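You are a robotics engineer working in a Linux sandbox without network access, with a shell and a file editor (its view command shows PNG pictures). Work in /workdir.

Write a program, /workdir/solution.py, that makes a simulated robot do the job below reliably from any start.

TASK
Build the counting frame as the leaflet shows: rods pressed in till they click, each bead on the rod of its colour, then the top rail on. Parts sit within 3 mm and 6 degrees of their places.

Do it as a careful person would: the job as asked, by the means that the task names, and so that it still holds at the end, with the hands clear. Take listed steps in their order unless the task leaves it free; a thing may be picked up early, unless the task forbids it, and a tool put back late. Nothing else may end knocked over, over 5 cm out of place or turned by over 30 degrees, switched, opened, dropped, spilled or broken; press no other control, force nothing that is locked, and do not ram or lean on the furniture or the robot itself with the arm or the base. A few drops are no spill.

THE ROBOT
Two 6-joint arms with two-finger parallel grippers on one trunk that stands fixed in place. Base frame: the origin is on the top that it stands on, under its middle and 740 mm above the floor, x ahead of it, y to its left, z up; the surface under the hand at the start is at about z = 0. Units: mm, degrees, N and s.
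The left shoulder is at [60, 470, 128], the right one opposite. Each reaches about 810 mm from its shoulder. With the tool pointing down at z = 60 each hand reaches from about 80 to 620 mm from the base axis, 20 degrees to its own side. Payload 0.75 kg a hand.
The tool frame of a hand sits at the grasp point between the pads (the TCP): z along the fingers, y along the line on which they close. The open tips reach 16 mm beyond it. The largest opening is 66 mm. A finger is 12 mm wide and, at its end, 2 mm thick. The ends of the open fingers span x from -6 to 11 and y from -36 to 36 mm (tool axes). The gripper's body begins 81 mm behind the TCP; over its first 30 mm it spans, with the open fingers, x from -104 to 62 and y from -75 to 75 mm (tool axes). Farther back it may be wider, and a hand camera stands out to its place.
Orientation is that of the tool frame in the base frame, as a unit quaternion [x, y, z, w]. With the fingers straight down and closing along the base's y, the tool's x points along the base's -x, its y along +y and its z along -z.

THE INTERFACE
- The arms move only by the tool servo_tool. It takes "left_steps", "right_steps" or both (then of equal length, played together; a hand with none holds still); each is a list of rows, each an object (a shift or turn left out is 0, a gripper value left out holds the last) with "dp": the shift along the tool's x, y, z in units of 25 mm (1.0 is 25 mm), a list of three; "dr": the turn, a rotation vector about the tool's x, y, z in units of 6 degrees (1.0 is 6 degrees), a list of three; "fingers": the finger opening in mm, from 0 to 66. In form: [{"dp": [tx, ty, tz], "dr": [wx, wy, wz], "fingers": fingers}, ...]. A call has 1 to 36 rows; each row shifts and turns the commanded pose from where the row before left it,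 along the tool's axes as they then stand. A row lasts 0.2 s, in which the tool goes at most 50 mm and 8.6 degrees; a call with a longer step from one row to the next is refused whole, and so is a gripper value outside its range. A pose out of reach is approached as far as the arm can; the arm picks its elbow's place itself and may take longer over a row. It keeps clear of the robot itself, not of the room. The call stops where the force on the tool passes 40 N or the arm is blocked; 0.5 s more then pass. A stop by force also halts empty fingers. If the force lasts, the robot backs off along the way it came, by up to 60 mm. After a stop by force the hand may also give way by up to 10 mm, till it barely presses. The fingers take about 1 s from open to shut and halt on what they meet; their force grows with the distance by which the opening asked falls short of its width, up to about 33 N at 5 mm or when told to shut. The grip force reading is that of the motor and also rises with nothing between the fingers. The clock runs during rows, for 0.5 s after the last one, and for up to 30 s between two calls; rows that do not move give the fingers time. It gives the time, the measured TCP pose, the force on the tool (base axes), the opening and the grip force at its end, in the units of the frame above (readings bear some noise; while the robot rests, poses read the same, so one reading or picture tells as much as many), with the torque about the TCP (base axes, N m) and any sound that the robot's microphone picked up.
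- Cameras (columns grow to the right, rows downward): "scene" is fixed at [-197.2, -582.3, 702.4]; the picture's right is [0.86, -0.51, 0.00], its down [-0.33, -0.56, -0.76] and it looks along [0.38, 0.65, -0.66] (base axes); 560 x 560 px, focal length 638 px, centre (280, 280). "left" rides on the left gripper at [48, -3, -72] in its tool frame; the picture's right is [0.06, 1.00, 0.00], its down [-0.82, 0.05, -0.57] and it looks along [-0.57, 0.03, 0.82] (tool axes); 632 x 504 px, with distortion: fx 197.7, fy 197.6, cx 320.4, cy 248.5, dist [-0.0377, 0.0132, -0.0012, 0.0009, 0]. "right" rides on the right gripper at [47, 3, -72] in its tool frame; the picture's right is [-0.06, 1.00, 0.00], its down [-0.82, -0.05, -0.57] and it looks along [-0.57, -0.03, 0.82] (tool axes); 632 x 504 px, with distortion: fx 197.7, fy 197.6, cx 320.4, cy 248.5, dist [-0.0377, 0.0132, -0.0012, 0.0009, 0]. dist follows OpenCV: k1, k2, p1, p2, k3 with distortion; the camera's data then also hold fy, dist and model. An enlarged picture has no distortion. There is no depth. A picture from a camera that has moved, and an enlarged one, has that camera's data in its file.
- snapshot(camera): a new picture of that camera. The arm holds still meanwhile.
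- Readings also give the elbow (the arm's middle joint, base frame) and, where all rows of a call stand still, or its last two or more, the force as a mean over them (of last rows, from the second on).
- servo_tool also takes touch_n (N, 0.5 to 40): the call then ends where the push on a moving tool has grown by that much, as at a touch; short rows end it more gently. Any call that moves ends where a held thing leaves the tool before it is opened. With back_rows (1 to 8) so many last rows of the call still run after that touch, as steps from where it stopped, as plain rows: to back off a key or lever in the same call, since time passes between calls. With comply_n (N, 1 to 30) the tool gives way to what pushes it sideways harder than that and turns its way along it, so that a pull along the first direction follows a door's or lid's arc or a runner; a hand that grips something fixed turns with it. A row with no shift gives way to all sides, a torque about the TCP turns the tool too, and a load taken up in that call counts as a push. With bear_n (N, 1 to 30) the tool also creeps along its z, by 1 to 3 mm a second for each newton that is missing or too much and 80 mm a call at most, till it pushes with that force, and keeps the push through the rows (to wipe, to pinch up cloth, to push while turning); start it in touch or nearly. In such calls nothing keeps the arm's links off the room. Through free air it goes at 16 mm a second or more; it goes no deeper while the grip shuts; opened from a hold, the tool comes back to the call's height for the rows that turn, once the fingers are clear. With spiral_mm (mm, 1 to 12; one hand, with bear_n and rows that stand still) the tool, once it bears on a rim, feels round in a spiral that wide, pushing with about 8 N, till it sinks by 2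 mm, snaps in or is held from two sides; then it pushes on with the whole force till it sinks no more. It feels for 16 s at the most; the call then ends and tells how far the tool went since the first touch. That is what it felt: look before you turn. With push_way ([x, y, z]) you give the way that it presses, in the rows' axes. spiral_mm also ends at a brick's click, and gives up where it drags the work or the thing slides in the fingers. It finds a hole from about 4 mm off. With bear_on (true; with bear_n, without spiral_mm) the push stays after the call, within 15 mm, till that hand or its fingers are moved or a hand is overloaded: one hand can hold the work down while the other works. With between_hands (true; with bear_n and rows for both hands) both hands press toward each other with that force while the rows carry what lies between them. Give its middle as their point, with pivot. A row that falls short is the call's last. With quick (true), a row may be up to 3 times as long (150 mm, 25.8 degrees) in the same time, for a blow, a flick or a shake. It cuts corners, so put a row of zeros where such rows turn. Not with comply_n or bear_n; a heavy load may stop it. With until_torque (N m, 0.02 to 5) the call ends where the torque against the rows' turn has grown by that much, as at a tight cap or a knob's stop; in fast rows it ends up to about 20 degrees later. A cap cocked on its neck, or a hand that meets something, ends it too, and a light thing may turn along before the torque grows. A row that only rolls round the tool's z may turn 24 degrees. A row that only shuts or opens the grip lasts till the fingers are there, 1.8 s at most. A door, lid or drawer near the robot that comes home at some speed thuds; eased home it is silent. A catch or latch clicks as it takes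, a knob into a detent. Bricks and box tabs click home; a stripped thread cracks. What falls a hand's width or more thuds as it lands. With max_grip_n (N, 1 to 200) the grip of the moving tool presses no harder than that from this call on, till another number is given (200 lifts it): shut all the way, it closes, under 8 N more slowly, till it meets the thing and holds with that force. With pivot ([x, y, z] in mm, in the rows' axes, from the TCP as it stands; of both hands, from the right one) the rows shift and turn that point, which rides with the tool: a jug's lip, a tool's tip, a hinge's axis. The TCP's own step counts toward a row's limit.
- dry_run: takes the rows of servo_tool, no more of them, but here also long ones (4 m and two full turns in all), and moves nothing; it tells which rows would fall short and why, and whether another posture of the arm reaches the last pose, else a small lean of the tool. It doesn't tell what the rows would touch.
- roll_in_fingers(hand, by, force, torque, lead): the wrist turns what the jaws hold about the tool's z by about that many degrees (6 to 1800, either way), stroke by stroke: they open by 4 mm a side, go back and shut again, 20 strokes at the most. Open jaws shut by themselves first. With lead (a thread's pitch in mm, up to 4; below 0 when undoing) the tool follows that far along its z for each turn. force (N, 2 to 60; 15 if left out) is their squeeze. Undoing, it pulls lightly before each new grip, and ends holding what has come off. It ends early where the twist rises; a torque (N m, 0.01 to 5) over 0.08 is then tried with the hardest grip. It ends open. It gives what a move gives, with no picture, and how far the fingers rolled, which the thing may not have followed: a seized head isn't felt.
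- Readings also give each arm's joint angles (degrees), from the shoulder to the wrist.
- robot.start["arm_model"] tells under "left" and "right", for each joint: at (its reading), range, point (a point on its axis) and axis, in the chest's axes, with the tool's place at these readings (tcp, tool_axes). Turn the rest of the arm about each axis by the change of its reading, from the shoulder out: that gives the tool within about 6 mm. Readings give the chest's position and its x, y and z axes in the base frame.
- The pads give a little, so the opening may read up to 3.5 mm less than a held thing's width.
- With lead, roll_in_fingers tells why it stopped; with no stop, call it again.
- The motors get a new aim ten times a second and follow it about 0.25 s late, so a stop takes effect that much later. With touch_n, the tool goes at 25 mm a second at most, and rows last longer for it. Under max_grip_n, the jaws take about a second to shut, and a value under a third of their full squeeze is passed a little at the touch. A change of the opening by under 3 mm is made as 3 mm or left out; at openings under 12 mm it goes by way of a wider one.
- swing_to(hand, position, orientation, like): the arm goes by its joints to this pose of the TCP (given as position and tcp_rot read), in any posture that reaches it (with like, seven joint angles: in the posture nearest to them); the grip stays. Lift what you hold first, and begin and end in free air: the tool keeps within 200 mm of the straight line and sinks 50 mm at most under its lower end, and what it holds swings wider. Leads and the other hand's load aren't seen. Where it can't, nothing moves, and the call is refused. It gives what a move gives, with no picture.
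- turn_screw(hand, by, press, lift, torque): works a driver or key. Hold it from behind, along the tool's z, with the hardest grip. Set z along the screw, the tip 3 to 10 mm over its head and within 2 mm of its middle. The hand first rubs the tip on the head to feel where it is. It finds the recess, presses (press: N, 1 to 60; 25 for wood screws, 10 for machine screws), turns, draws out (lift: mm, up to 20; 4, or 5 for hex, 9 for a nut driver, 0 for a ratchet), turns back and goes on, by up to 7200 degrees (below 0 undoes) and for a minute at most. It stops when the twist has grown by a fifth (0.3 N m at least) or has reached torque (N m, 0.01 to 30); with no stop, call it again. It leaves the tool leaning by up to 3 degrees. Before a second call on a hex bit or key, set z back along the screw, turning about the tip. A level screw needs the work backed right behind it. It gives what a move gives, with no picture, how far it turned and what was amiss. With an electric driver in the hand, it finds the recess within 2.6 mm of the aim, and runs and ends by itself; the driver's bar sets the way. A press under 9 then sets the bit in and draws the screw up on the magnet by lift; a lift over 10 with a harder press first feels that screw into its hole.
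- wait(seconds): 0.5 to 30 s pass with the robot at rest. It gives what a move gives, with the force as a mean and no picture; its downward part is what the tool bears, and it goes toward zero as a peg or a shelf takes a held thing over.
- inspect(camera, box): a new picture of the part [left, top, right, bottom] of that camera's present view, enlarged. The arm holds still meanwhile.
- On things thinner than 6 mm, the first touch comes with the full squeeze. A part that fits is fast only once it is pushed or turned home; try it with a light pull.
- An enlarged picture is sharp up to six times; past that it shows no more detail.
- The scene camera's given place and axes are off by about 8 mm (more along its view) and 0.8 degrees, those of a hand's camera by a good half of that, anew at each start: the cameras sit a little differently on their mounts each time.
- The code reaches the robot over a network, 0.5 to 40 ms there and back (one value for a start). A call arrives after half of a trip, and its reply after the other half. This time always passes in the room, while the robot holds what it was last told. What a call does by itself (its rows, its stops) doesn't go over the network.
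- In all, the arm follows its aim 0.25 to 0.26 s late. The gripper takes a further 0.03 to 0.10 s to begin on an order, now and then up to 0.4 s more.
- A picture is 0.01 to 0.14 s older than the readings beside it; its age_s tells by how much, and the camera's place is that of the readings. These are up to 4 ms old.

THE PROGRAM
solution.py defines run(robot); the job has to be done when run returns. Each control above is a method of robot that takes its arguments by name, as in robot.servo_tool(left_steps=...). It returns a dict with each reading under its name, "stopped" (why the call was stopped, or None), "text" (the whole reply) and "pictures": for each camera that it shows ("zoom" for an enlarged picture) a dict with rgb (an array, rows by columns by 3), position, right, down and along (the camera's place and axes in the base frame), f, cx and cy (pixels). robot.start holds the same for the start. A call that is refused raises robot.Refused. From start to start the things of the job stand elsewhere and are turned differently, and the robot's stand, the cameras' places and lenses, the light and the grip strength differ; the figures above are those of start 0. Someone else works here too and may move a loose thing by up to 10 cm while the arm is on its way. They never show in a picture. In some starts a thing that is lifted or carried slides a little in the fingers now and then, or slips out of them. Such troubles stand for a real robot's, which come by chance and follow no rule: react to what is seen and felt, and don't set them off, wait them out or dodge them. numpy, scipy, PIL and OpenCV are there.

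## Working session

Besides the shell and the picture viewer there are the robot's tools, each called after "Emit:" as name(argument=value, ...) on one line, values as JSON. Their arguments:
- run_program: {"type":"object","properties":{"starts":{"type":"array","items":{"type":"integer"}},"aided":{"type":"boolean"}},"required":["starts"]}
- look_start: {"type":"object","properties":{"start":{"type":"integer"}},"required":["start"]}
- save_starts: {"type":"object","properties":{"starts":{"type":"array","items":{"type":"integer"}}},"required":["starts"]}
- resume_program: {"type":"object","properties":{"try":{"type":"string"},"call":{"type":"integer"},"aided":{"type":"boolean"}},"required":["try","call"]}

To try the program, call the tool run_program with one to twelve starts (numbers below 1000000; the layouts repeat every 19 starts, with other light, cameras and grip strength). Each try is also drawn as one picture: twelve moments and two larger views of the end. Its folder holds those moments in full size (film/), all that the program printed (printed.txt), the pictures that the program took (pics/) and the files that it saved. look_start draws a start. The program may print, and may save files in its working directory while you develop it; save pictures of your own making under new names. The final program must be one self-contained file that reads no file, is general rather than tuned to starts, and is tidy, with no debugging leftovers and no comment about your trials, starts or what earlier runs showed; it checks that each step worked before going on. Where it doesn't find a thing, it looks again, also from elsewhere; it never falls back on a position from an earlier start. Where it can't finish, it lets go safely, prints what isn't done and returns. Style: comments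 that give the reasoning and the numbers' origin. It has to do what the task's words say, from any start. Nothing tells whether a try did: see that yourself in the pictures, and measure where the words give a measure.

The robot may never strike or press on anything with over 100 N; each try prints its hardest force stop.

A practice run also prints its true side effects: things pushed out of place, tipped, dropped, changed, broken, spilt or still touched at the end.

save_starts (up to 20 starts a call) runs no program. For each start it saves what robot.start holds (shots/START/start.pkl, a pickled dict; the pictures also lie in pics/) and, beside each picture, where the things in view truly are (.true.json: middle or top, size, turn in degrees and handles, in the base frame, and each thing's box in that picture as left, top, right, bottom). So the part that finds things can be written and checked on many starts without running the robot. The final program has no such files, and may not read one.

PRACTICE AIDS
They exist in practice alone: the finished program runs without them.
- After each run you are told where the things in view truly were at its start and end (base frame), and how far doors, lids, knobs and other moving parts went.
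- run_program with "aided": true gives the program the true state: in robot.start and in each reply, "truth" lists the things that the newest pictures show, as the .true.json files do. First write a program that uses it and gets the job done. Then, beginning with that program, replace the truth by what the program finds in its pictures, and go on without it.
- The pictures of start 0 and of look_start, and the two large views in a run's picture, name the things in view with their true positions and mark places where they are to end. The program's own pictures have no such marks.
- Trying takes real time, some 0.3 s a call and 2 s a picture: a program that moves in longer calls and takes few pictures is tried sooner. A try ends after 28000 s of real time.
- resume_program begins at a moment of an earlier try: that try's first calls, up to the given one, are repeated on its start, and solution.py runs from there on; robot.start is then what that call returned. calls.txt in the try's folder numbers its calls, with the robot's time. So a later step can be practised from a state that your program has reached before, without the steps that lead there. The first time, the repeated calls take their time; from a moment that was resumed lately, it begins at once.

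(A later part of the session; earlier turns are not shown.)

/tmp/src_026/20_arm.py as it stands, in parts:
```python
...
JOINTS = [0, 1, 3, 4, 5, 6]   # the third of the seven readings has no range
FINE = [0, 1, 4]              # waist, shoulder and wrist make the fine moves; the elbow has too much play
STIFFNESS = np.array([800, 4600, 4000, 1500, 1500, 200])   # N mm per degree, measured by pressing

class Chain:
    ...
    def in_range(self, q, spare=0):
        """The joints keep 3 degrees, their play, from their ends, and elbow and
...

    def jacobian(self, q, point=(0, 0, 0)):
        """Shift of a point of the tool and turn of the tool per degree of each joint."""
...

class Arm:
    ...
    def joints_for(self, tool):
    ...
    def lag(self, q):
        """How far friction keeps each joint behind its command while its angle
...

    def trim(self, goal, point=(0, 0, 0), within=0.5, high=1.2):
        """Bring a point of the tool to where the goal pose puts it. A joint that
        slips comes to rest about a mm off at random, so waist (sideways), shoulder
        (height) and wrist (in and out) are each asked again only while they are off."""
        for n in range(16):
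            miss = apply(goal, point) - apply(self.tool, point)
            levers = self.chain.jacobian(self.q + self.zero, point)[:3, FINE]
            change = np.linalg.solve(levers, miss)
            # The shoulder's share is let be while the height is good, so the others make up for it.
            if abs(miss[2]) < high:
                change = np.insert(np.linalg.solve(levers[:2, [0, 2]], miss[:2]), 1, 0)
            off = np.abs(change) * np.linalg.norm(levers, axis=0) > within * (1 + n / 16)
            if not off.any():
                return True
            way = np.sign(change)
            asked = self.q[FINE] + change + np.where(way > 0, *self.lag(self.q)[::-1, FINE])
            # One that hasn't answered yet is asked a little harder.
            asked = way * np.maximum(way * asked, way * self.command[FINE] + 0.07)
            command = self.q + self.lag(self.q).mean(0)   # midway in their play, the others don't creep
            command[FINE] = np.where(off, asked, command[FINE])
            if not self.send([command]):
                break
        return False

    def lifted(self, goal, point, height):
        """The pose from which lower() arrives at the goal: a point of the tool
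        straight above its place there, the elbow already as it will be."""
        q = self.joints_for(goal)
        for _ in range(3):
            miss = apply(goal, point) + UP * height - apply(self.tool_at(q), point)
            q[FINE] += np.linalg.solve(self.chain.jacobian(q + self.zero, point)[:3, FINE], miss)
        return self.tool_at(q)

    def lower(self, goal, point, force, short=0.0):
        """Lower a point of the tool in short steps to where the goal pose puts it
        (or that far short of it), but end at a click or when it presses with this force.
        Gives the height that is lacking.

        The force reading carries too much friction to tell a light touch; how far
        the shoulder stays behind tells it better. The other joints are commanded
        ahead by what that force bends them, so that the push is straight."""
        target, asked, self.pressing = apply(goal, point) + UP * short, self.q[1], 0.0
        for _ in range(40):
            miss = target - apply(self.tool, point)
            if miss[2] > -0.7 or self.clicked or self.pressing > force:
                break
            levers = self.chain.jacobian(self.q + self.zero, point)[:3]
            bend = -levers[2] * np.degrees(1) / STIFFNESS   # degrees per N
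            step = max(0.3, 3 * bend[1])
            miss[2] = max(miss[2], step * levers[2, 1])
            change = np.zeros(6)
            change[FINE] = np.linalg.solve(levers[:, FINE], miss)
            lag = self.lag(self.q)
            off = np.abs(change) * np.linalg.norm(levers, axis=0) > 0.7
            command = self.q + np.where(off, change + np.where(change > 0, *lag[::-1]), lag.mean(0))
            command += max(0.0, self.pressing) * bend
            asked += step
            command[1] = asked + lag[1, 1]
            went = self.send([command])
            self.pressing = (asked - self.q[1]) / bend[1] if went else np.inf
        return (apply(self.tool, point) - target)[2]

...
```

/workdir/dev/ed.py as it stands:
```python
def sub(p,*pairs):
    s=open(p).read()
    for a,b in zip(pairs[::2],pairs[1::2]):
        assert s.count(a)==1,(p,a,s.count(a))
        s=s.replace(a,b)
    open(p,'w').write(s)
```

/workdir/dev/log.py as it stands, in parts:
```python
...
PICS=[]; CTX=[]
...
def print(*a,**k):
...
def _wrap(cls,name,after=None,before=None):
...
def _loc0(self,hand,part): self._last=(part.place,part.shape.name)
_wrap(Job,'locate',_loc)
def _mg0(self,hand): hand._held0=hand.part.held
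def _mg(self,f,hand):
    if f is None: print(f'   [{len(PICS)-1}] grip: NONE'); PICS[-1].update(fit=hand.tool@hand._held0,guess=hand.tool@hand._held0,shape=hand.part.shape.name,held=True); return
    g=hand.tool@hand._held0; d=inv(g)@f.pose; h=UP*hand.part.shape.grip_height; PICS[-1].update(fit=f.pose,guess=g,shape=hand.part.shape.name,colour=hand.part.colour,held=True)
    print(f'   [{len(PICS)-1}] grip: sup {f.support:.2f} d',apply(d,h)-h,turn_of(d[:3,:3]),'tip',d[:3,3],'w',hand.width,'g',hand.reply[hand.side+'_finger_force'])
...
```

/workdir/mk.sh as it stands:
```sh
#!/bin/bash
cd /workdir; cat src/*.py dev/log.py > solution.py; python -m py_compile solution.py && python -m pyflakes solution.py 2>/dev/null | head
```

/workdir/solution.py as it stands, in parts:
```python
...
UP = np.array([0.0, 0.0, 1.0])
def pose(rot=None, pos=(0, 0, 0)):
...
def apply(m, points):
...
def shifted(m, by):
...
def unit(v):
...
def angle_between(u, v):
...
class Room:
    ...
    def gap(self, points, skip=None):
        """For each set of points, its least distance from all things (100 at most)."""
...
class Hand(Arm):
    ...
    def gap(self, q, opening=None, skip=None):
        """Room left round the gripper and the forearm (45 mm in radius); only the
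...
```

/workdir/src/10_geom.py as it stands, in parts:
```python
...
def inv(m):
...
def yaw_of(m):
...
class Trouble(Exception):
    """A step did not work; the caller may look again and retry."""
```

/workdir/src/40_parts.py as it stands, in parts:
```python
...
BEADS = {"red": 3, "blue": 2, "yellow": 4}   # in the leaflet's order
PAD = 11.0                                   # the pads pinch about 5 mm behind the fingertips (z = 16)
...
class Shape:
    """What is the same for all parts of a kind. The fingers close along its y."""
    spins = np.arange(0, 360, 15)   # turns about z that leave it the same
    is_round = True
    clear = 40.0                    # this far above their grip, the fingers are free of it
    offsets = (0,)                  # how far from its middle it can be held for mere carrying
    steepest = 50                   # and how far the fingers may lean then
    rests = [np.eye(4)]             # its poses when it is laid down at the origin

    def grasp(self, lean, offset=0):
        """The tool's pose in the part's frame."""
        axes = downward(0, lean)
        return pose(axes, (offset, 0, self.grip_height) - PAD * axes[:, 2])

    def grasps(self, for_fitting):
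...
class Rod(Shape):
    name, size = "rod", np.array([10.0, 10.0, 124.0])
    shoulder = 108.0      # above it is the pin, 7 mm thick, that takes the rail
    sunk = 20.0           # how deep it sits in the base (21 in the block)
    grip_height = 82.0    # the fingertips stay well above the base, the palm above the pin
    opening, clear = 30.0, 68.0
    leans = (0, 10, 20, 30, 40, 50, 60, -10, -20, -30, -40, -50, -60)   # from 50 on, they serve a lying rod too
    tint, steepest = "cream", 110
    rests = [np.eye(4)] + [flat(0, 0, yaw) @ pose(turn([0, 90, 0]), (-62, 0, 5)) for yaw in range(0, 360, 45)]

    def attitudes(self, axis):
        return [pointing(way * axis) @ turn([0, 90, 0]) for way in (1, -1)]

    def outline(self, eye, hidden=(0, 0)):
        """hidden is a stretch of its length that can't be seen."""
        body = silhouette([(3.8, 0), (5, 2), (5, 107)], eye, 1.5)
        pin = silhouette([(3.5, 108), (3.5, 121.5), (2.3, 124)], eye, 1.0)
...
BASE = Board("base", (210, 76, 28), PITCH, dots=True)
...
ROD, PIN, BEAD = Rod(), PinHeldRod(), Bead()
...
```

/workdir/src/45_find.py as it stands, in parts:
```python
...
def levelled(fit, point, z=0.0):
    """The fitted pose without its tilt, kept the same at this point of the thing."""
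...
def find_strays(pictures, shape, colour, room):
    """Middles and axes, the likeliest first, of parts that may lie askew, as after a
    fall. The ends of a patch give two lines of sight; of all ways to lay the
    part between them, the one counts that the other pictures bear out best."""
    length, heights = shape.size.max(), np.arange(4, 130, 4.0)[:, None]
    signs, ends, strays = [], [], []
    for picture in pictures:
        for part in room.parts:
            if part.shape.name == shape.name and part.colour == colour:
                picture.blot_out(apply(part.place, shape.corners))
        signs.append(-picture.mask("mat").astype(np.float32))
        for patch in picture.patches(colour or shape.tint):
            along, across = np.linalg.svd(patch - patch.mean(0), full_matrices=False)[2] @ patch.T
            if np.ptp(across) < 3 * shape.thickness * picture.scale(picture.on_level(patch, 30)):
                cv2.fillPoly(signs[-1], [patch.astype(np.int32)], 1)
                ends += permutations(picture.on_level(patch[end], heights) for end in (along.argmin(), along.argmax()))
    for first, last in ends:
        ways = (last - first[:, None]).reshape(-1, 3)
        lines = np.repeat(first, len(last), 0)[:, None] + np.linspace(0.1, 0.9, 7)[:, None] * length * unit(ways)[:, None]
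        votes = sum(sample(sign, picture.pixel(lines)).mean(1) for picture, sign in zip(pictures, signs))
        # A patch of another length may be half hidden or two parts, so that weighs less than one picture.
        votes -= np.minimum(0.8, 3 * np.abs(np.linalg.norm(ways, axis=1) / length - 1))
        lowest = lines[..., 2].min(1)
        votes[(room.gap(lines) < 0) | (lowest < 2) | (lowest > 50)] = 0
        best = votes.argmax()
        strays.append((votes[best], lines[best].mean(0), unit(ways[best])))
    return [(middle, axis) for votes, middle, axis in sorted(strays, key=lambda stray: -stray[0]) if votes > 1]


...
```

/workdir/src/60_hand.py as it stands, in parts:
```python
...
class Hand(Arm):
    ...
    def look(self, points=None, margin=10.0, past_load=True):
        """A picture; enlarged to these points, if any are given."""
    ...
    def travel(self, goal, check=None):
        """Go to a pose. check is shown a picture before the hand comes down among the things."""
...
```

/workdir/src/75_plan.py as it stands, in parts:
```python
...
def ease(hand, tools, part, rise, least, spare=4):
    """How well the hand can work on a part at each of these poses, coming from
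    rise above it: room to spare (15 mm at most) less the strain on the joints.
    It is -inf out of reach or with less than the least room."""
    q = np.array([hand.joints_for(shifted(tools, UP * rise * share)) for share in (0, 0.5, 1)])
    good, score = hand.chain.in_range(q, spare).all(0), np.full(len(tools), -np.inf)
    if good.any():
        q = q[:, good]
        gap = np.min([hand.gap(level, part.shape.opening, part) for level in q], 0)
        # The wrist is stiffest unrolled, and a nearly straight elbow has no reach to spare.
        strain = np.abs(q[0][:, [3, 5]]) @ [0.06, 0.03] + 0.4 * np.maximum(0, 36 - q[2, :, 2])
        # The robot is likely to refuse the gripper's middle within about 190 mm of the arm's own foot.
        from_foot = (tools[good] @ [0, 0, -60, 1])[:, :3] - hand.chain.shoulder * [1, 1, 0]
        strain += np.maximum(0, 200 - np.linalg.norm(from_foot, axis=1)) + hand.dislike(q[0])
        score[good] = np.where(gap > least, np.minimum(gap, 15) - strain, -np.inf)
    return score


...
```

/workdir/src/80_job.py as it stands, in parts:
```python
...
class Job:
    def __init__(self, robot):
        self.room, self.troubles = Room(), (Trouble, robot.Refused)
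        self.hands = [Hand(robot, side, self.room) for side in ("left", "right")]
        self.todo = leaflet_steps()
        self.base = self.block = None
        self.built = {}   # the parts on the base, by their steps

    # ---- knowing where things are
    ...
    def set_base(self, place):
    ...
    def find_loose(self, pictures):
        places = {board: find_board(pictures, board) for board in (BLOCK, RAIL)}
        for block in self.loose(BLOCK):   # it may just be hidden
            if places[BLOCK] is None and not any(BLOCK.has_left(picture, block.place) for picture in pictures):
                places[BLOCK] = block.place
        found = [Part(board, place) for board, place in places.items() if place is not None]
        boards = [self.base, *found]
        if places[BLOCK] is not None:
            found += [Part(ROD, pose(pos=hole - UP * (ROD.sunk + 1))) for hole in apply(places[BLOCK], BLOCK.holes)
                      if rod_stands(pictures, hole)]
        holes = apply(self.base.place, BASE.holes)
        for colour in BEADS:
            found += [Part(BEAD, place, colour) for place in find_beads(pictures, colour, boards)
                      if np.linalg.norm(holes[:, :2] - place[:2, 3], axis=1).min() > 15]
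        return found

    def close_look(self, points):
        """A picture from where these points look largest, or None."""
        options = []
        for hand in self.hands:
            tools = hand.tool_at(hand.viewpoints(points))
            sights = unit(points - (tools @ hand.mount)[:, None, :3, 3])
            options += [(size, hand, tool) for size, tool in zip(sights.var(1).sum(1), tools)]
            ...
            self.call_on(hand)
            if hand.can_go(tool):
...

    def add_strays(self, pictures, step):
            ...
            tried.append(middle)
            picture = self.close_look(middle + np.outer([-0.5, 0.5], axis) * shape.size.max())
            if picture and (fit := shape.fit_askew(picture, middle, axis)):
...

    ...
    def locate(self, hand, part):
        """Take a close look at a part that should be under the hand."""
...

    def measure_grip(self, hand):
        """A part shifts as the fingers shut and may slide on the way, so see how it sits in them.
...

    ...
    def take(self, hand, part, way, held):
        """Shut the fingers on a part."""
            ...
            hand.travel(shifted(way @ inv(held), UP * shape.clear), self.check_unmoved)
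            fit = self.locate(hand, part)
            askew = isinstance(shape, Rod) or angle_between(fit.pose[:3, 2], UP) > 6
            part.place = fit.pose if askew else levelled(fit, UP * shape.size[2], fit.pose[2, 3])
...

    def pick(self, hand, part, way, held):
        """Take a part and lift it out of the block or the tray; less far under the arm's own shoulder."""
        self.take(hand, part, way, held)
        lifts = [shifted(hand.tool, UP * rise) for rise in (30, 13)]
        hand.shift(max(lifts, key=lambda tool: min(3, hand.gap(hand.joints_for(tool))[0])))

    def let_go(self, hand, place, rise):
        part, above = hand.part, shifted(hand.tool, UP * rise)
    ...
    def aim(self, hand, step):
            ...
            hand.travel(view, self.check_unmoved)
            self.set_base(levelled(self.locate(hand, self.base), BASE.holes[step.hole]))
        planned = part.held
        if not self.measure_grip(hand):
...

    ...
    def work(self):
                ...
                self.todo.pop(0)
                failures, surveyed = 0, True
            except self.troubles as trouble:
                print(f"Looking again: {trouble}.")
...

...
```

```bash
cd /workdir && ./mk.sh; for s in 3 5 17; do echo == $s; grep -v "locate base\|trim" runs/030_start$s/log.txt | sed "s/('\(red\|blue\|yellow\) bead', \[[^]]*\]),\? \?//g" | cut -c1-210; done
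```

```text
== 3
ready [[-0.0, 0.1, 0.1, 0.7, 1.0, -1.7], [-0.9, -0.2, 0.2, 2.1, 0.9, 3.8]] [220.94  32.43] -3.2418805745504766
survey: [('base', [221.0, 32.0, 0.0]), ('rod block', [249.0, 237.0, 0.0]), ('top rail', [111.0, 266.0, 0.0]), ('rod', [257.0, 188.0, 7.0]), ('rod', [249.0, 237.0, 7.0]), ('rod', [241.0, 287.0, 7.0]), ]
STEP rod at the red dot t 119.3
  pick rod left lean 0 at [256.61 187.74   7.  ] [ 55.   2. 112.  -1.  64.  -3.]
   [24] locate rod: sup 1.00 d [-0.12 -0.37  0.4 ] [-0.07  0.4  -0.  ]
DROP rod [235. 135. 156.]
   !! send ['do', 'mount', 'thread'] True None ['heard: thud'] t 154.8 [236.15 133.73 249.39]
Looking again: the rod slipped out of the fingers.
   [39] askew rod [235. 134.  74.] [-0.02 -0.02  1.  ] (np.float64(0.85), array([235.1, 132.4,  65.1]), array([ 0.01, -0.01,  1.  ]))
survey: [('base', [221.0, 32.0, 0.0]), ('rod block', [249.0, 238.0, 0.0]), ('top rail', [110.0, 266.0, 0.0]), ('rod', [249.0, 238.0, 7.0]), ('rod', [241.0, 287.0, 7.0]), ('rod', [235.0, 133.0, 3.0])]
STEP rod at the red dot t 258.1
  pick rod left lean 0 at [234.72 133.27   3.09] [ 63.  10. 104.  -1.  67.  -6.]
   [41] locate rod: sup 0.97 d [-0.46  0.26 -0.53] [ 0.07 -1.38 -0.  ]
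   [44] grip: sup 0.96 d [ 0.12  0.08 -2.21] [-0.19  0.32  0.  ] tip [-0.33 -0.2  -2.21] w 8.6 g 33.3
   lower -1.7 click False F [-0.6  1.4  2.8] lat/z/Fz/est: 0.9/24/5/2 0.1/20/3/1 1.0/17/1/1 1.0/14/2/-1 2.0/13/4/2 0.9/10/2/1 0.3/8/2/0 0.7/7/5/2 0.1/3/3/1 tilt [-0.02  0.1  -0.35]
   !! send ['do', 'mount', 'lower'] True None ['heard: snap'] t 296.9 [159.33  35.8  103.74]
   lower 5.5 click True F [ 0.3 -2.  20.4] lat/z/Fz/est: 0.6/2/2/1 0.2/2/7/4 0.2/2/14/7 0.2/2/16/10 0.2/1/18/13 0.1/1/20/15 tilt [ 0.12  0.09 -0.38]
   [46] locate rod: sup 0.98 d [-0.18  0.36  0.51] [ 0.23  0.08 -0.  ]
STEP rod at the blue dot t 301.4
  pick rod left lean 0 at [248.96 237.81   7.  ] [ 51.  -5. 122.  -1.  63.  -8.]
   [47] locate rod: sup 0.93 d [-0.06 -0.28  0.41] [ 0.02  0.39 -0.  ]
DROP rod [252. 133. 165.]
   !! send ['do', 'mount', 'thread'] True None ['heard: thud'] t 316.4 [252.87 132.19 257.71]
Looking again: the rod slipped out of the fingers.
   [62] askew rod [250. 133.  66.] [-0.02 -0.02 -1.  ] (np.float64(0.95), array([250. , 131. ,  63.5]), array([-0.,  0.,  1.]))
survey: [('base', [221.0, 32.0, 0.0]), ('rod block', [248.0, 238.0, 0.0]), ('top rail', [109.0, 266.0, 0.0]), ('rod', [241.0, 287.0, 7.0]), ('rod', [250.0, 131.0, 2.0])]
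STEP rod at the blue dot t 417.1
  pick rod left lean 0 at [250.01 130.92   1.52] [ 61.  10. 103.  -0.  66.   0.]
   [64] locate rod: sup 0.95 d [-0.45  1.51 -0.1 ] [ 0.02 -0.13  0.  ]
   [67] grip: sup 0.93 d [0.03 0.09 0.66] [ 0.14 -0.33  0.  ] tip [0.51 0.29 0.66] w 8.6 g 32.7
   lower -1.0 click False F [-4.   8.8 -0.2] lat/z/Fz/est: 0.4/23/3/2 0.8/19/2/0 1.2/15/-1/-1 1.0/13/-1/-1 0.2/11/2/-0 1.0/10/1/1 0.4/6/-1/-1 0.7/4/-0/-0 tilt [ 0.14  0.1  -0.13]
   !! send ['do', 'mount', 'lower'] True None ['heard: snap'] t 455.6 [221.79  32.09 100.88]
   lower 5.5 click True F [ 1.  -3.1 19.4] lat/z/Fz/est: 0.4/2/3/0 0.5/1/7/3 0.7/1/11/6 0.6/1/16/9 0.7/1/17/12 0.3/1/19/14 tilt [ 0.23  0.16 -0.14]
   [69] locate rod: sup 0.98 d [-0.01  0.24  0.52] [ 0.23 -0.01  0.  ]
STEP rod at the yellow dot t 460.0
  pick rod left lean 0 at [240.9  287.29   7.  ] [ 45. -13. 130.  -1.  62.   2.]
   [70] locate rod: sup 0.98 d [-0.11 -0.11  0.59] [0.  0.3 0. ]
DROP rod [283.  29. 152.]
   !! send ['do', 'mount', 'thread'] True None ['heard: thud'] t 477.0 [283.84  28.49 244.87]
Looking again: the rod slipped out of the fingers.
   [85] askew rod [292.  56.  28.] [-0.08  0.99 -0.12] (np.float64(0.97), array([289. ,  56.9,  32. ]), array([-0.09,  0.99, -0.06]))
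survey: [('base', [222.0, 32.0, 0.0]), ('rod block', [248.0, 239.0, 0.0]), ('top rail', [109.0, 266.0, 0.0]), ('rod', [294.0, -5.0, 36.0])]
STEP rod at the yellow dot t 577.8
  pick rod left lean 40 at [294.33  -4.74  35.75] [  42.   18.  124.   91.   41. -112.]
   [87] locate rod: sup 0.80 d [-1.11  2.56  0.04] [ 2.36  2.31 -0.  ]
   [90] grip: sup 0.90 d [-0.44 -1.69 -1.03] [ 0.33 -0.44  0.  ] tip [ 0.19 -1.22 -1.03] w 8.4 g 32.8
   lower -1.4 click False F [-5.8  6.2  0.9] lat/z/Fz/est: 0.5/21/2/1 0.9/19/3/1 1.1/14/-0/-1 0.5/11/3/-1 0.7/9/0/-1 0.7/7/2/-0 0.6/4/1/-1 tilt [-0.13 -1.7  -2.11]
   !! send ['do', 'mount', 'lower'] True None ['heard: snap'] t 627.9 [290.65  40.47  99.5 ]
   lower 5.4 click True F [-0.8  1.7 17.8] lat/z/Fz/est: 0.5/2/4/1 0.6/2/3/3 0.8/2/8/6 0.9/2/11/8 1.2/2/14/11 1.3/2/15/14 1.2/0/18/15 tilt [-0.04 -1.18 -1.49]
   [92] locate rod: sup 0.80 d [ 0.31 -0.52 -0.2 ] [-0.58 -0.25 -0.  ]
Not done: red bead at the red dot, red bead at the red dot, red bead at the red dot, blue bead at the blue dot, blue bead at the blue dot, yellow bead at the yellow dot, yellow bead at the yellow dot, yellow be
== 5
ready [[0.0, 0.0, -0.1, -2.9, -1.8, -3.6], [0.9, -0.5, 0.1, -0.7, 0.5, 2.7]] [256.53  11.53] -162.69639237778446
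survey: [('base', [257.0, 11.0, 0.0]), ('rod block', [374.0, 310.0, 0.0]), ('top rail', [327.0, 144.0, 0.0]), ('rod', [350.0, 267.0, 7.0]), ('rod', [374.0, 310.0, 7.0]), ('rod', [398.0, 354.0, 7.0]), ]
STEP rod at the red dot t 117.5
  pick rod left lean 0 at [349.96 266.53   7.  ] [ 35.   4. 110.   3.  68. -66.]
   [24] locate rod: sup 0.98 d [-0.62  0.12  0.23] [ 0.09 -0.17  0.  ]
DROP rod [316.  31. 152.]
   !! send ['do', 'mount', 'thread'] True None ['heard: thud'] t 155.2 [315.7   30.08 245.09]
Looking again: the rod slipped out of the fingers.
   [39] askew rod [348. -33.  22.] [ 0.12 -0.95 -0.29] (np.float64(0.99), array([348.8, -32. ,  22.2]), array([-0.11,  0.96,  0.26]))
survey: [('base', [256.0, 11.0, 0.0]), ('rod block', [373.0, 311.0, 0.0]), ('top rail', [327.0, 144.0, 0.0]), ('rod', [373.0, 311.0, 7.0]), ('rod', [398.0, 355.0, 7.0]), ('rod', [356.0, -91.0, 6.0])]
STEP rod at the red dot t 256.5
  pick rod left lean 0 at [397.99 354.71   7.  ] [ 19.   4. 110.   3.  68.  67.]
   [40] locate rod: sup 0.98 d [-0.12 -0.66  0.17] [-0.07  0.17 -0.  ]
   [43] grip: sup 0.90 d [-0.53 -0.14  0.31] [-0.49 -0.48  0.  ] tip [ 0.16 -0.84  0.32] w 8.7 g 23.6
   lower -3.4 click False F [-7.6 12.2 -1.6] lat/z/Fz/est: 0.7/20/1/1 0.9/18/5/1 0.4/13/-0/-1 0.6/11/-0/-0 0.3/8/2/-0 0.5/6/3/1 1.0/2/-2/-1 tilt [0.35 0.3  0.08]
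   !! send ['do', 'mount', 'lower'] True None ['heard: snap'] t 292.9 [316.34  28.89 100.81]
   lower 5.1 click True F [ 4.4 -7.3 19.4] lat/z/Fz/est: 0.2/1/4/3 1.3/1/7/5 1.5/1/14/8 0.9/1/12/11 0.4/0/19/14 tilt [0.18 0.09 0.04]
   [45] locate rod: sup 0.93 d [ 0.13 -0.34  0.23] [-0.05 -0.13 -0.  ]
STEP rod at the blue dot t 297.3
  pick rod left lean 0 at [372.93 311.44   7.  ] [ 27.   3. 111.   3.  67.   0.]
   [46] locate rod: sup 0.93 d [-0.3   0.22  0.16] [-0.07 -0.14 -0.  ]
DROP rod [357. 155. 163.]
   !! send ['do', 'mount', 'thread'] True None ['heard: thud'] t 314.5 [356.83 154.05 255.34]
Looking again: the rod slipped out of the fingers.
   [61] askew rod [348. -33.  24.] [-0.12  0.96  0.26] (np.float64(0.96), array([348.3, -33.6,  22.5]), array([-0.12,  0.95,  0.28]))
   [62] askew rod [402.  95.   6.] [ 0.93 -0.38 -0.03] (np.float64(0.99), array([403.4,  94.4,   5.1]), array([ 0.92, -0.39, -0.  ]))
survey: [('base', [257.0, 12.0, 0.0]), ('rod block', [372.0, 312.0, 0.0]), ('top rail', [327.0, 144.0, 0.0]), ('rod', [356.0, -93.0, 5.0]), ('rod', [346.0, 118.0, 5.0])]
STEP rod at the blue dot t 424.5
  pick rod left lean 60 at [355.78 -92.74   5.39] [ 57.  38.  71.  10.  61. -25.]
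   [64] locate rod: sup 1.00 d [-0.51  0.86 -0.25] [ 0.73  0.47 -0.  ]
Looking again: the base isn't where it was.
   [68] grip: sup 0.95 d [-8.21 -0.15 -1.8 ] [-0.47  0.24 -0.  ] tip [-8.55 -0.83 -1.8 ] w 8.4 g 23.1
   lower 1.3 click False F [ 3.2 10.2 10.4] lat/z/Fz/est: 0.8/5/3/1 0.1/4/3/1 0.6/1/4/-1 0.4/0/7/2 0.3/0/10/6 tilt [ 0.82 -0.17 -0.04]
   [83] askew rod [399.  97.   4.] [-0.92  0.4   0.  ] (np.float64(0.99), array([403.7,  94. ,   3.5]), array([ 0.93, -0.38,  0.03]))
   [84] askew rod [ 80. 150.   6.] [-1.    0.02 -0.03] (np.float64(1.0), array([ 80.4, 149.4,   4.5]), array([-1.  , -0.01, -0.03]))
survey: [('base', [256.0, 11.0, 0.0]), ('rod block', [372.0, 312.0, 0.0]), ('top rail', [326.0, 144.0, 0.0]), ('rod', [346.0, 117.0, 2.0]), ('rod', [142.0, 150.0, 7.0])]
STEP rod at the blue dot t 582.8
  pick rod left lean 50 at [142.33 149.8    6.6 ] [114.  19. 120. -38.  69. 143.]
   [86] locate rod: sup 0.99 d [-1.9  -0.4  -0.25] [-0.08  1.69 -0.  ]
   [89] grip: sup 0.95 d [ 1.   -0.12  0.44] [ 0.32 -0.16 -0.  ] tip [1.22 0.33 0.44] w 8.7 g 22.8
   lower -2.6 click False F [-2.  10.6  2. ] lat/z/Fz/est: 1.5/20/2/1 0.9/15/2/0 0.6/12/3/-0 0.9/11/4/1 0.9/8/5/2 0.8/2/2/-1 tilt [-1.27  0.85  0.95]
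   !! send ['do', 'mount', 'lower'] True None ['heard: snap'] t 625.5 [245.78   5.38  97.51]
   lower 5.9 click True F [-3.3 15.2 15.2] lat/z/Fz/est: 0.5/2/5/2 0.2/2/8/5 0.5/2/12/8 0.4/2/11/9 0.3/2/15/11 0.6/1/15/13 tilt [-0.69  0.57  0.36]
   [91] locate rod: sup 0.95 d [0.02 0.15 0.12] [ 0.2  -0.19  0.  ]
STEP rod at the yellow dot t 629.8
  pick rod left lean 90 at [346.22 117.21   1.69] [47. 40. 70.  2. 71. 29.]
   [93] locate rod: sup 1.00 d [0.52 0.76 0.17] [0.54 0.99 0.  ]
   [95] grip: sup 0.81 d [-0.82 -0.12  1.17] [ 0.31  2.58 -0.  ] tip [-4.51  0.32  1.25] w 8.7 g 23.0
   lower -7.3 click False F [-3.1 10.1 21.1] lat/z/Fz/est: 1.0/6/5/2 5.2/26/5/-1 7.6/79/6/-1 3.0/100/5/-2 0.9/104/7/-1 0.7/102/6/-2 0.6/99/5/-1 0.6/95/6/-3 1.2/91/2/-2 0.5/90/6/-0 0.6/84/4/-2 1.1/80/4/1 0.5/75/
  pick rod left lean 0 at [105.   0.   0.] [85. 25. 80.  3. 76. 88.]
Looking again: the rod isn't where it was.
   [112] askew rod [126.  52.   4.] [0.49 0.87 0.  ] (np.float64(1.0), array([126.4,  49.5,   6.9]), array([0.5 , 0.86, 0.03]))
survey: [('base', [256.0, 12.0, 0.0]), ('rod block', [372.0, 312.0, 0.0]), ('top rail', [327.0, 144.0, 0.0]), ('rod', [95.0, -4.0, 5.0])]
STEP rod at the yellow dot t 798.0
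  pick rod left lean 50 at [95.13 -4.    5.05] [  64.   14.  126.   68.   37. -106.]
   [114] locate rod: sup 0.83 d [-4.56  0.68 -1.89] [1.17 0.67 0.  ]
DROP rod [136.  18. 114.]
   !! send ['do', 'mount', 'thread'] True None ['heard: thud'] t 837.4 [184.5   47.14 184.82]
Looking again: the rod slipped out of the fingers.
   [129] askew rod [239.  18.  42.] [ 0.09  1.   -0.03] (np.float64(0.96), array([241.4,  20.7,  33.5]), array([-0.09, -1.  , -0.01]))
survey: [('base', [257.0, 12.0, 0.0]), ('rod block', [372.0, 312.0, 0.0]), ('top rail', [327.0, 144.0, 0.0]), ('rod', [247.0, 83.0, 34.0])]
STEP rod at the yellow dot t 943.2
Looking again: the rod at the yellow dot is out of reach.
   [144] askew rod [241.  22.  30.] [0.06 1.   0.03] (np.float64(0.96), array([241.3,  21.2,  33.3]), array([-0.09, -1.  , -0.01]))
survey: [('base', [256.0, 13.0, 0.0]), ('rod block', [372.0, 312.0, 0.0]), ('top rail', [327.0, 145.0, 0.0]), ('rod', [247.0, 83.0, 34.0])]
STEP rod at the yellow dot t 1074.5
Looking again: the rod at the yellow dot is out of reach.
   [159] askew rod [241.  20.  32.] [0.04 1.   0.06] (np.float64(0.95), array([241.7,  21. ,  33.3]), array([-0.09, -1.  , -0.01]))
survey: [('base', [256.0, 13.0, 0.0]), ('rod block', [372.0, 312.0, 0.0]), ('top rail', [327.0, 144.0, 0.0]), ('rod', [247.0, 83.0, 34.0])]
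STEP rod at the yellow dot t 1205.8
Looking again: the rod at the yellow dot is out of reach.
Not done: rod at the yellow dot, red bead at the red dot, red bead at the red dot, red bead at the red dot, blue bead at the blue dot, blue bead at the blue dot, yellow bead at the yellow dot, yellow bead at th
== 17
ready [[-0.0, 0.0, -0.0, 1.4, -0.4, -3.4], [-0.2, 0.1, -0.3, -0.2, -0.5, -1.4]] [250.4  -14.39] -128.08933438802637
survey: [('base', [250.0, -14.0, 0.0]), ('rod block', [365.0, 212.0, 0.0]), ('top rail', [126.0, 236.0, 0.0]), ('rod', [397.0, 174.0, 7.0]), ('rod', [365.0, 212.0, 7.0]), ('rod', [332.0, 250.0, 7.0]), ]
STEP rod at the red dot t 117.0
  pick rod left lean 0 at [397.   173.53   7.  ] [41. 21. 86. -1. 74. -0.]
   [24] locate rod: sup 0.96 d [-0.5  -0.3   0.25] [0.01 0.11 0.  ]
DROP rod [396. 175. 119.]
Looking again: the rod slipped out of the fingers.
survey: [('base', [251.0, -14.0, 0.0]), ('rod block', [364.0, 212.0, 0.0]), ('top rail', [126.0, 237.0, 0.0]), ('rod', [396.0, 174.0, 7.0]), ('rod', [364.0, 212.0, 7.0]), ('rod', [332.0, 251.0, 7.0]), ]
STEP rod at the red dot t 174.1
  pick rod left lean 0 at [396.26 174.01   7.  ] [41. 21. 86. -1. 74. -0.]
Looking again: the rod isn't where it was.
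survey: [('base', [251.0, -14.0, 0.0]), ('rod block', [364.0, 212.0, 0.0]), ('top rail', [126.0, 237.0, 0.0]), ('rod', [397.0, 174.0, 7.0]), ('rod', [364.0, 212.0, 7.0]), ('rod', [332.0, 251.0, 7.0]), ]
STEP rod at the red dot t 220.6
  pick rod left lean 0 at [364.41 212.36   7.  ] [40. 12. 99. -1. 69. -1.]
   [38] locate rod: sup 0.98 d [-0.56 -0.2   0.27] [0.03 0.15 0.  ]
   [41] grip: sup 0.94 d [-0.08 -0.29 -0.52] [-0.27 -0.26  0.  ] tip [ 0.3  -0.67 -0.52] w 8.5 g 33.5
   lower -0.9 click False F [-1.7  4.1  3.9] lat/z/Fz/est: 0.7/19/-2/-1 0.0/16/1/-1 0.3/14/1/-0 0.9/11/-1/-1 0.6/10/2/1 0.5/7/3/1 0.1/4/4/1 tilt [ 0.03 -0.04  0.08]
   !! send ['do', 'mount', 'lower'] True None ['heard: snap'] t 267.8 [289.51  33.83 101.96]
   lower 5.4 click True F [ 1.4 -1.6 19.6] lat/z/Fz/est: 0.5/2/2/1 0.8/2/8/4 0.9/2/13/7 0.9/1/12/10 0.8/1/11/12 0.5/0/20/14 tilt [ 0.21 -0.03  0.12]
   [43] locate rod: sup 1.00 d [-0.17 -0.28  0.29] [-0.03  0.06 -0.  ]
STEP rod at the blue dot t 272.2
  pick rod left lean 0 at [332.23 250.63   7.  ] [ 39.   3. 111.  -1.  66.  -3.]
   [44] locate rod: sup 0.98 d [-0.24 -0.27 -0.02] [ 0.02 -0.02  0.  ]
DROP rod [331. 251. 152.]
   !! send ['do', 'mount', 'thread'] True None ['heard: thud'] t 286.1 [332.28 250.4  245.63]
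Looking again: the rod slipped out of the fingers.
survey: [('base', [251.0, -15.0, 0.0]), ('rod block', [364.0, 212.0, 0.0]), ('top rail', [126.0, 237.0, 0.0]), ('rod', [396.0, 174.0, 7.0]), ('rod', [332.0, 251.0, 7.0]), ]
STEP rod at the blue dot t 306.8
  pick rod left lean 0 at [331.63 250.56   7.  ] [ 39.   3. 111.  -1.  66.  -3.]
Looking again: the rod isn't where it was.
survey: [('base', [251.0, -15.0, 0.0]), ('rod block', [364.0, 213.0, 0.0]), ('top rail', [126.0, 237.0, 0.0]), ('rod', [396.0, 174.0, 7.0]), ('rod', [332.0, 251.0, 7.0]), ]
STEP rod at the blue dot t 351.5
  pick rod left lean 0 at [331.74 250.94   7.  ] [ 39.   3. 111.  -1.  66.  12.]
Looking again: the rod isn't where it was.
survey: [('base', [251.0, -15.0, 0.0]), ('rod block', [364.0, 213.0, 0.0]), ('top rail', [126.0, 237.0, 0.0]), ('rod', [396.0, 174.0, 7.0]), ('rod', [332.0, 251.0, 7.0]), ]
STEP rod at the blue dot t 395.9
  pick rod left lean 0 at [396.13 174.23   7.  ] [41. 21. 86. -1. 74. 15.]
Looking again: the rod isn't where it was.
survey: [('base', [251.0, -14.0, 0.0]), ('rod block', [364.0, 213.0, 0.0]), ('top rail', [126.0, 237.0, 0.0]), ('rod', [396.0, 174.0, 7.0]), ('rod', [332.0, 251.0, 7.0]), ]
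STEP rod at the blue dot t 442.1
  pick rod left lean 0 at [396.29 174.25   7.  ] [ 41.  21.  86.  -1.  74. -15.]
Looking again: the rod isn't where it was.
Not done: rod at the blue dot, rod at the yellow dot, red bead at the red dot, red bead at the red dot, red bead at the red dot, blue bead at the blue dot, blue bead at the blue dot, yellow bead at the yellow d
```

```bash
cd /workdir && export PYTHONPATH=dev:$PYTHONPATH && python - <<'EOF'
from ed import sub
sub('src/20_arm.py',
'''FINE = [0, 1, 4]              # waist, shoulder and wrist make the fine moves; the elbow has too much play
''','',
'''    def trim(self, goal, point=(0, 0, 0), within=0.5, high=1.2):
        """Bring a point of the tool to where the goal pose puts it. A joint that
        slips comes to rest about a mm off at random, so waist (sideways), shoulder
        (height) and wrist (in and out) are each asked again only while they are off."""
        for n in range(16):
            miss = apply(goal, point) - apply(self.tool, point)
            levers = self.chain.jacobian(self.q + self.zero, point)[:3, FINE]
''','''    def fine_joints(self, goal, point):
        """Waist (sideways), shoulder (height) and wrist (in and out) make the fine moves.
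        The elbow has more play; it stands in where a leaning wrist no longer moves in and out."""
        ways = unit(self.chain.jacobian(self.joints_for(goal) + self.zero, point)[:3].T)
        return [0, 1, 4 if abs(np.linalg.det(ways[[0, 1, 4]])) > 0.35 else 2]

    def trim(self, goal, point=(0, 0, 0), within=0.5, high=1.2):
        """Bring a point of the tool to where the goal pose puts it. A joint that slips
        comes to rest about a mm off at random, so each is asked again only while it is off."""
        fine = self.fine_joints(goal, point)
        for n in range(16):
            miss = apply(goal, point) - apply(self.tool, point)
            levers = self.chain.jacobian(self.q + self.zero, point)[:3, fine]
''',
'''            asked = self.q[FINE] + change + np.where(way > 0, *self.lag(self.q)[::-1, FINE])''','''            asked = self.q[fine] + change + np.where(way > 0, *self.lag(self.q)[::-1, fine])''',
'''way * self.command[FINE] + 0.07)''','''way * self.command[fine] + 0.07)''',
'''            command[FINE] = np.where(off, asked, command[FINE])''','''            command[fine] = np.where(off, asked, command[fine])''',
'''        straight above its place there, the elbow already as it will be."""
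        q = self.joints_for(goal)
''','''        straight above its place there, all but the fine joints already as they will be."""
        q, fine = self.joints_for(goal), self.fine_joints(goal, point)
''',
'''            q[FINE] += np.linalg.solve(self.chain.jacobian(q + self.zero, point)[:3, FINE], miss)''','''            q[fine] += np.linalg.solve(self.chain.jacobian(q + self.zero, point)[:3, fine], miss)''',
'''self.q[1], 0.0
        for _ in range(40):''','''self.q[1], 0.0
        fine = self.fine_joints(goal, point)
        for _ in range(40):''',
'''            change[FINE] = np.linalg.solve(levers[:, FINE], miss)''','''            change[fine] = np.linalg.solve(levers[:, fine], miss)''')
sub('src/75_plan.py',
'''    good, score = hand.chain.in_range(q, spare).all(0), np.full(len(tools), -np.inf)
''','''    good = hand.chain.in_range(q, spare).all(0) & (angle_between(tools[:, :3, 2], -UP) < 65)
    score = np.full(len(tools), -np.inf)
''',
'''    It is -inf out of reach or with less than the least room."""''','''    It is -inf out of reach, nearly level or with less than the least room."""''')
sub('src/40_parts.py',
'''    offsets = (0,)                  # how far from its middle it can be held for mere carrying
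''','''    offsets = (0,)                  # how far along it the grip can be moved for mere carrying
''',
'''        return pose(axes, (offset, 0, self.grip_height) - PAD * axes[:, 2])
''','''        lengthwise = np.eye(3)[self.size.argmax()]
        return pose(axes, UP * self.grip_height + lengthwise * offset - PAD * axes[:, 2])
''',
'''    tint, steepest = "cream", 110
''','''    tint, steepest, offsets = "cream", 130, (0, 18, -35, -70)
''')
sub('src/45_find.py','''votes[(room.gap(lines) < 0) |''','''votes[(room.gap(lines[:, :-1]) < 0) |''',
'''        lowest = lines[..., 2].min(1)
''','''        # It rests on something, and only its far end can be inside anything, as in a hole.
        lowest = lines[..., 2].min(1)
''')
sub('src/80_job.py',
'''        self.base = self.block = None
        self.built = {}   # the parts on the base, by their steps
''','''        self.base = None
        self.built = {}     # the parts on the base, by their steps
        self.doubted = []   # places where a close look didn't bear out a part
''',
'''                      if np.linalg.norm(holes[:, :2] - place[:2, 3], axis=1).min() > 15]
        return found
''','''                      if np.linalg.norm(holes[:, :2] - place[:2, 3], axis=1).min() > 15]
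        # What still seems to be at such a place lies askew there.
        return [part for part in found if all(np.linalg.norm(part.place[:3, 3] - at) > 6 for at in self.doubted)]
''',
'''            fit = self.locate(hand, part)
            askew''','''            self.doubted.append(way[:3, 3])
            fit = self.locate(hand, part)
            self.doubted.pop()
            askew''',
'''        """Take a part and lift it out of the block or the tray; less far under the arm's own shoulder."""
        self.take(hand, part, way, held)
        lifts = [shifted(hand.tool, UP * rise) for rise in (30, 13)]
''','''        """Take a part and lift it out of the block or the tray; less far under the
        arm's own shoulder. A rod that leans in its hole comes out along its length."""
        self.take(hand, part, way, held)
        out = part.place[:3, 2] if angle_between(part.place[:3, 2], UP) < 30 else UP
        lifts = [shifted(hand.tool, out * rise) for rise in (30, 13)]
''',
'''                failures, surveyed = 0, True
''','''                failures, surveyed, self.doubted = 0, True, []
''')
EOF
grep -n FINE src/*.py; cat > dev/mkinj.sh <<'EOF'
#!/bin/bash
# mkinj.sh "{drops}" last_step
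cd /workdir; (cat src/*.py dev/log.py; echo "DROPS=$1"; cat dev/inject.py; echo "
_work=Job.work
def work(self):
    do=self.do
    def do2(step):
        if 13-len(self.todo)>$2: self.todo=[]; raise KeyboardInterrupt
        do(step)
    self.do=do2
    try: _work(self)
    except KeyboardInterrupt: pass
Job.work=work") > solution.py; python -m py_compile solution.py
EOF
chmod +x dev/mkinj.sh; dev/mkinj.sh "{0,1,2}" 2; python dev/mm.py 3 0.7 030_start5:62,63,64,65,66,67
```

```text
(no output)
```

View /workdir/v/a.png

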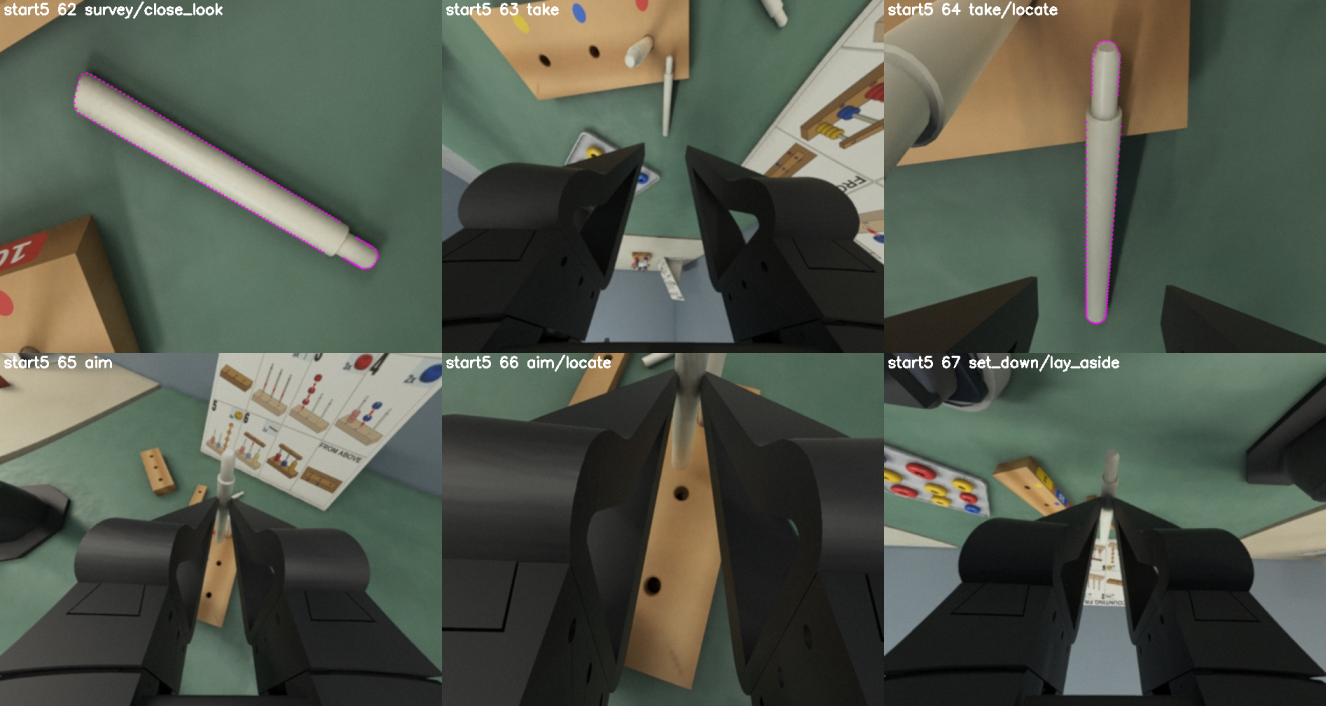

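```bash
cd /workdir && export PYTHONPATH=dev:$PYTHONPATH && python - <<'EOF'
from ed import sub
sub('src/80_job.py',
'''    def close_look(self, points):
        """A picture from where these points look largest, or None."""
        options = []
        for hand in self.hands:
''','''    def close_look(self, hands, points):
        """A picture by one of these hands from where the points look largest, or None."""
        options = []
        for hand in hands:
''',
'''self.close_look(middle + ''','''self.close_look(self.hands, middle + ''',
'''    def measure_grip(self, hand):''','''    def locate_base(self, hand, step):
        """See where the base is now; from elsewhere if the fingers hide it from here."""
        here, corners = hand.tool, apply(self.base.place, BASE.corners)
        fit = BASE.fit(hand.look(corners), self.base.place)
        if fit is None:
            picture = self.close_look([hand], corners)
            if not (fit := picture and BASE.fit(picture, self.base.place)):
                raise Trouble("the base isn't where it was")
            hand.travel(here)
        self.set_base(levelled(fit, BASE.holes[step.hole]))

    def measure_grip(self, hand):''',
'''            self.set_base(levelled(self.locate(hand, self.base), BASE.holes[step.hole]))
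        planned''','''            self.locate_base(hand, step)
        planned''',
'''        self.set_base(levelled(self.locate(hand, self.base), BASE.holes[step.hole]))
        if step.shape is BEAD:''','''        self.locate_base(hand, step)
        if step.shape is BEAD:''')
sub('dev/log.py',"_wrap(Job,'locate',_loc)","""_wrap(Job,'locate',_loc)
def _lb0(self,hand,step): self._b0=self.base.place; self._n0=len(PICS)
def _lb(self,r,hand,step):
    d=inv(self._b0)@self.base.place; PICS[-1].update(fit=self.base.place,shape='base'); print(f'   [{len(PICS)-1}] locate base: n {len(PICS)-self._n0} d',d[:3,3],yaw_of(d).round(2))
_wrap(Job,'locate_base',_lb,_lb0)""")
EOF
dev/mkinj.sh "{0,1,2}" 2; cat > dev/show.sh <<'EOF'
#!/bin/bash
for r in "$@"; do echo == $r; grep -v "locate base: n 1\|trim True\|heard: \(snap\|thud\)\|^ready\|^Not done" /workdir/runs/$r/log.txt | sed "s/\.0\([],]\)/\1/g; s/np.float64//; s/array//g; s/lat\/z.*//; s/('base.*'top rail', \[[^]]*\])//" | ( [ -z "$BEADS" ] && sed "s/('\(red\|blue\|yellow\) bead', \[[^]]*\]),\? \?//g" || cat ) | cut -c1-${W:-170}; done
EOF
chmod +x dev/show.sh
```

```text
(no output)
```

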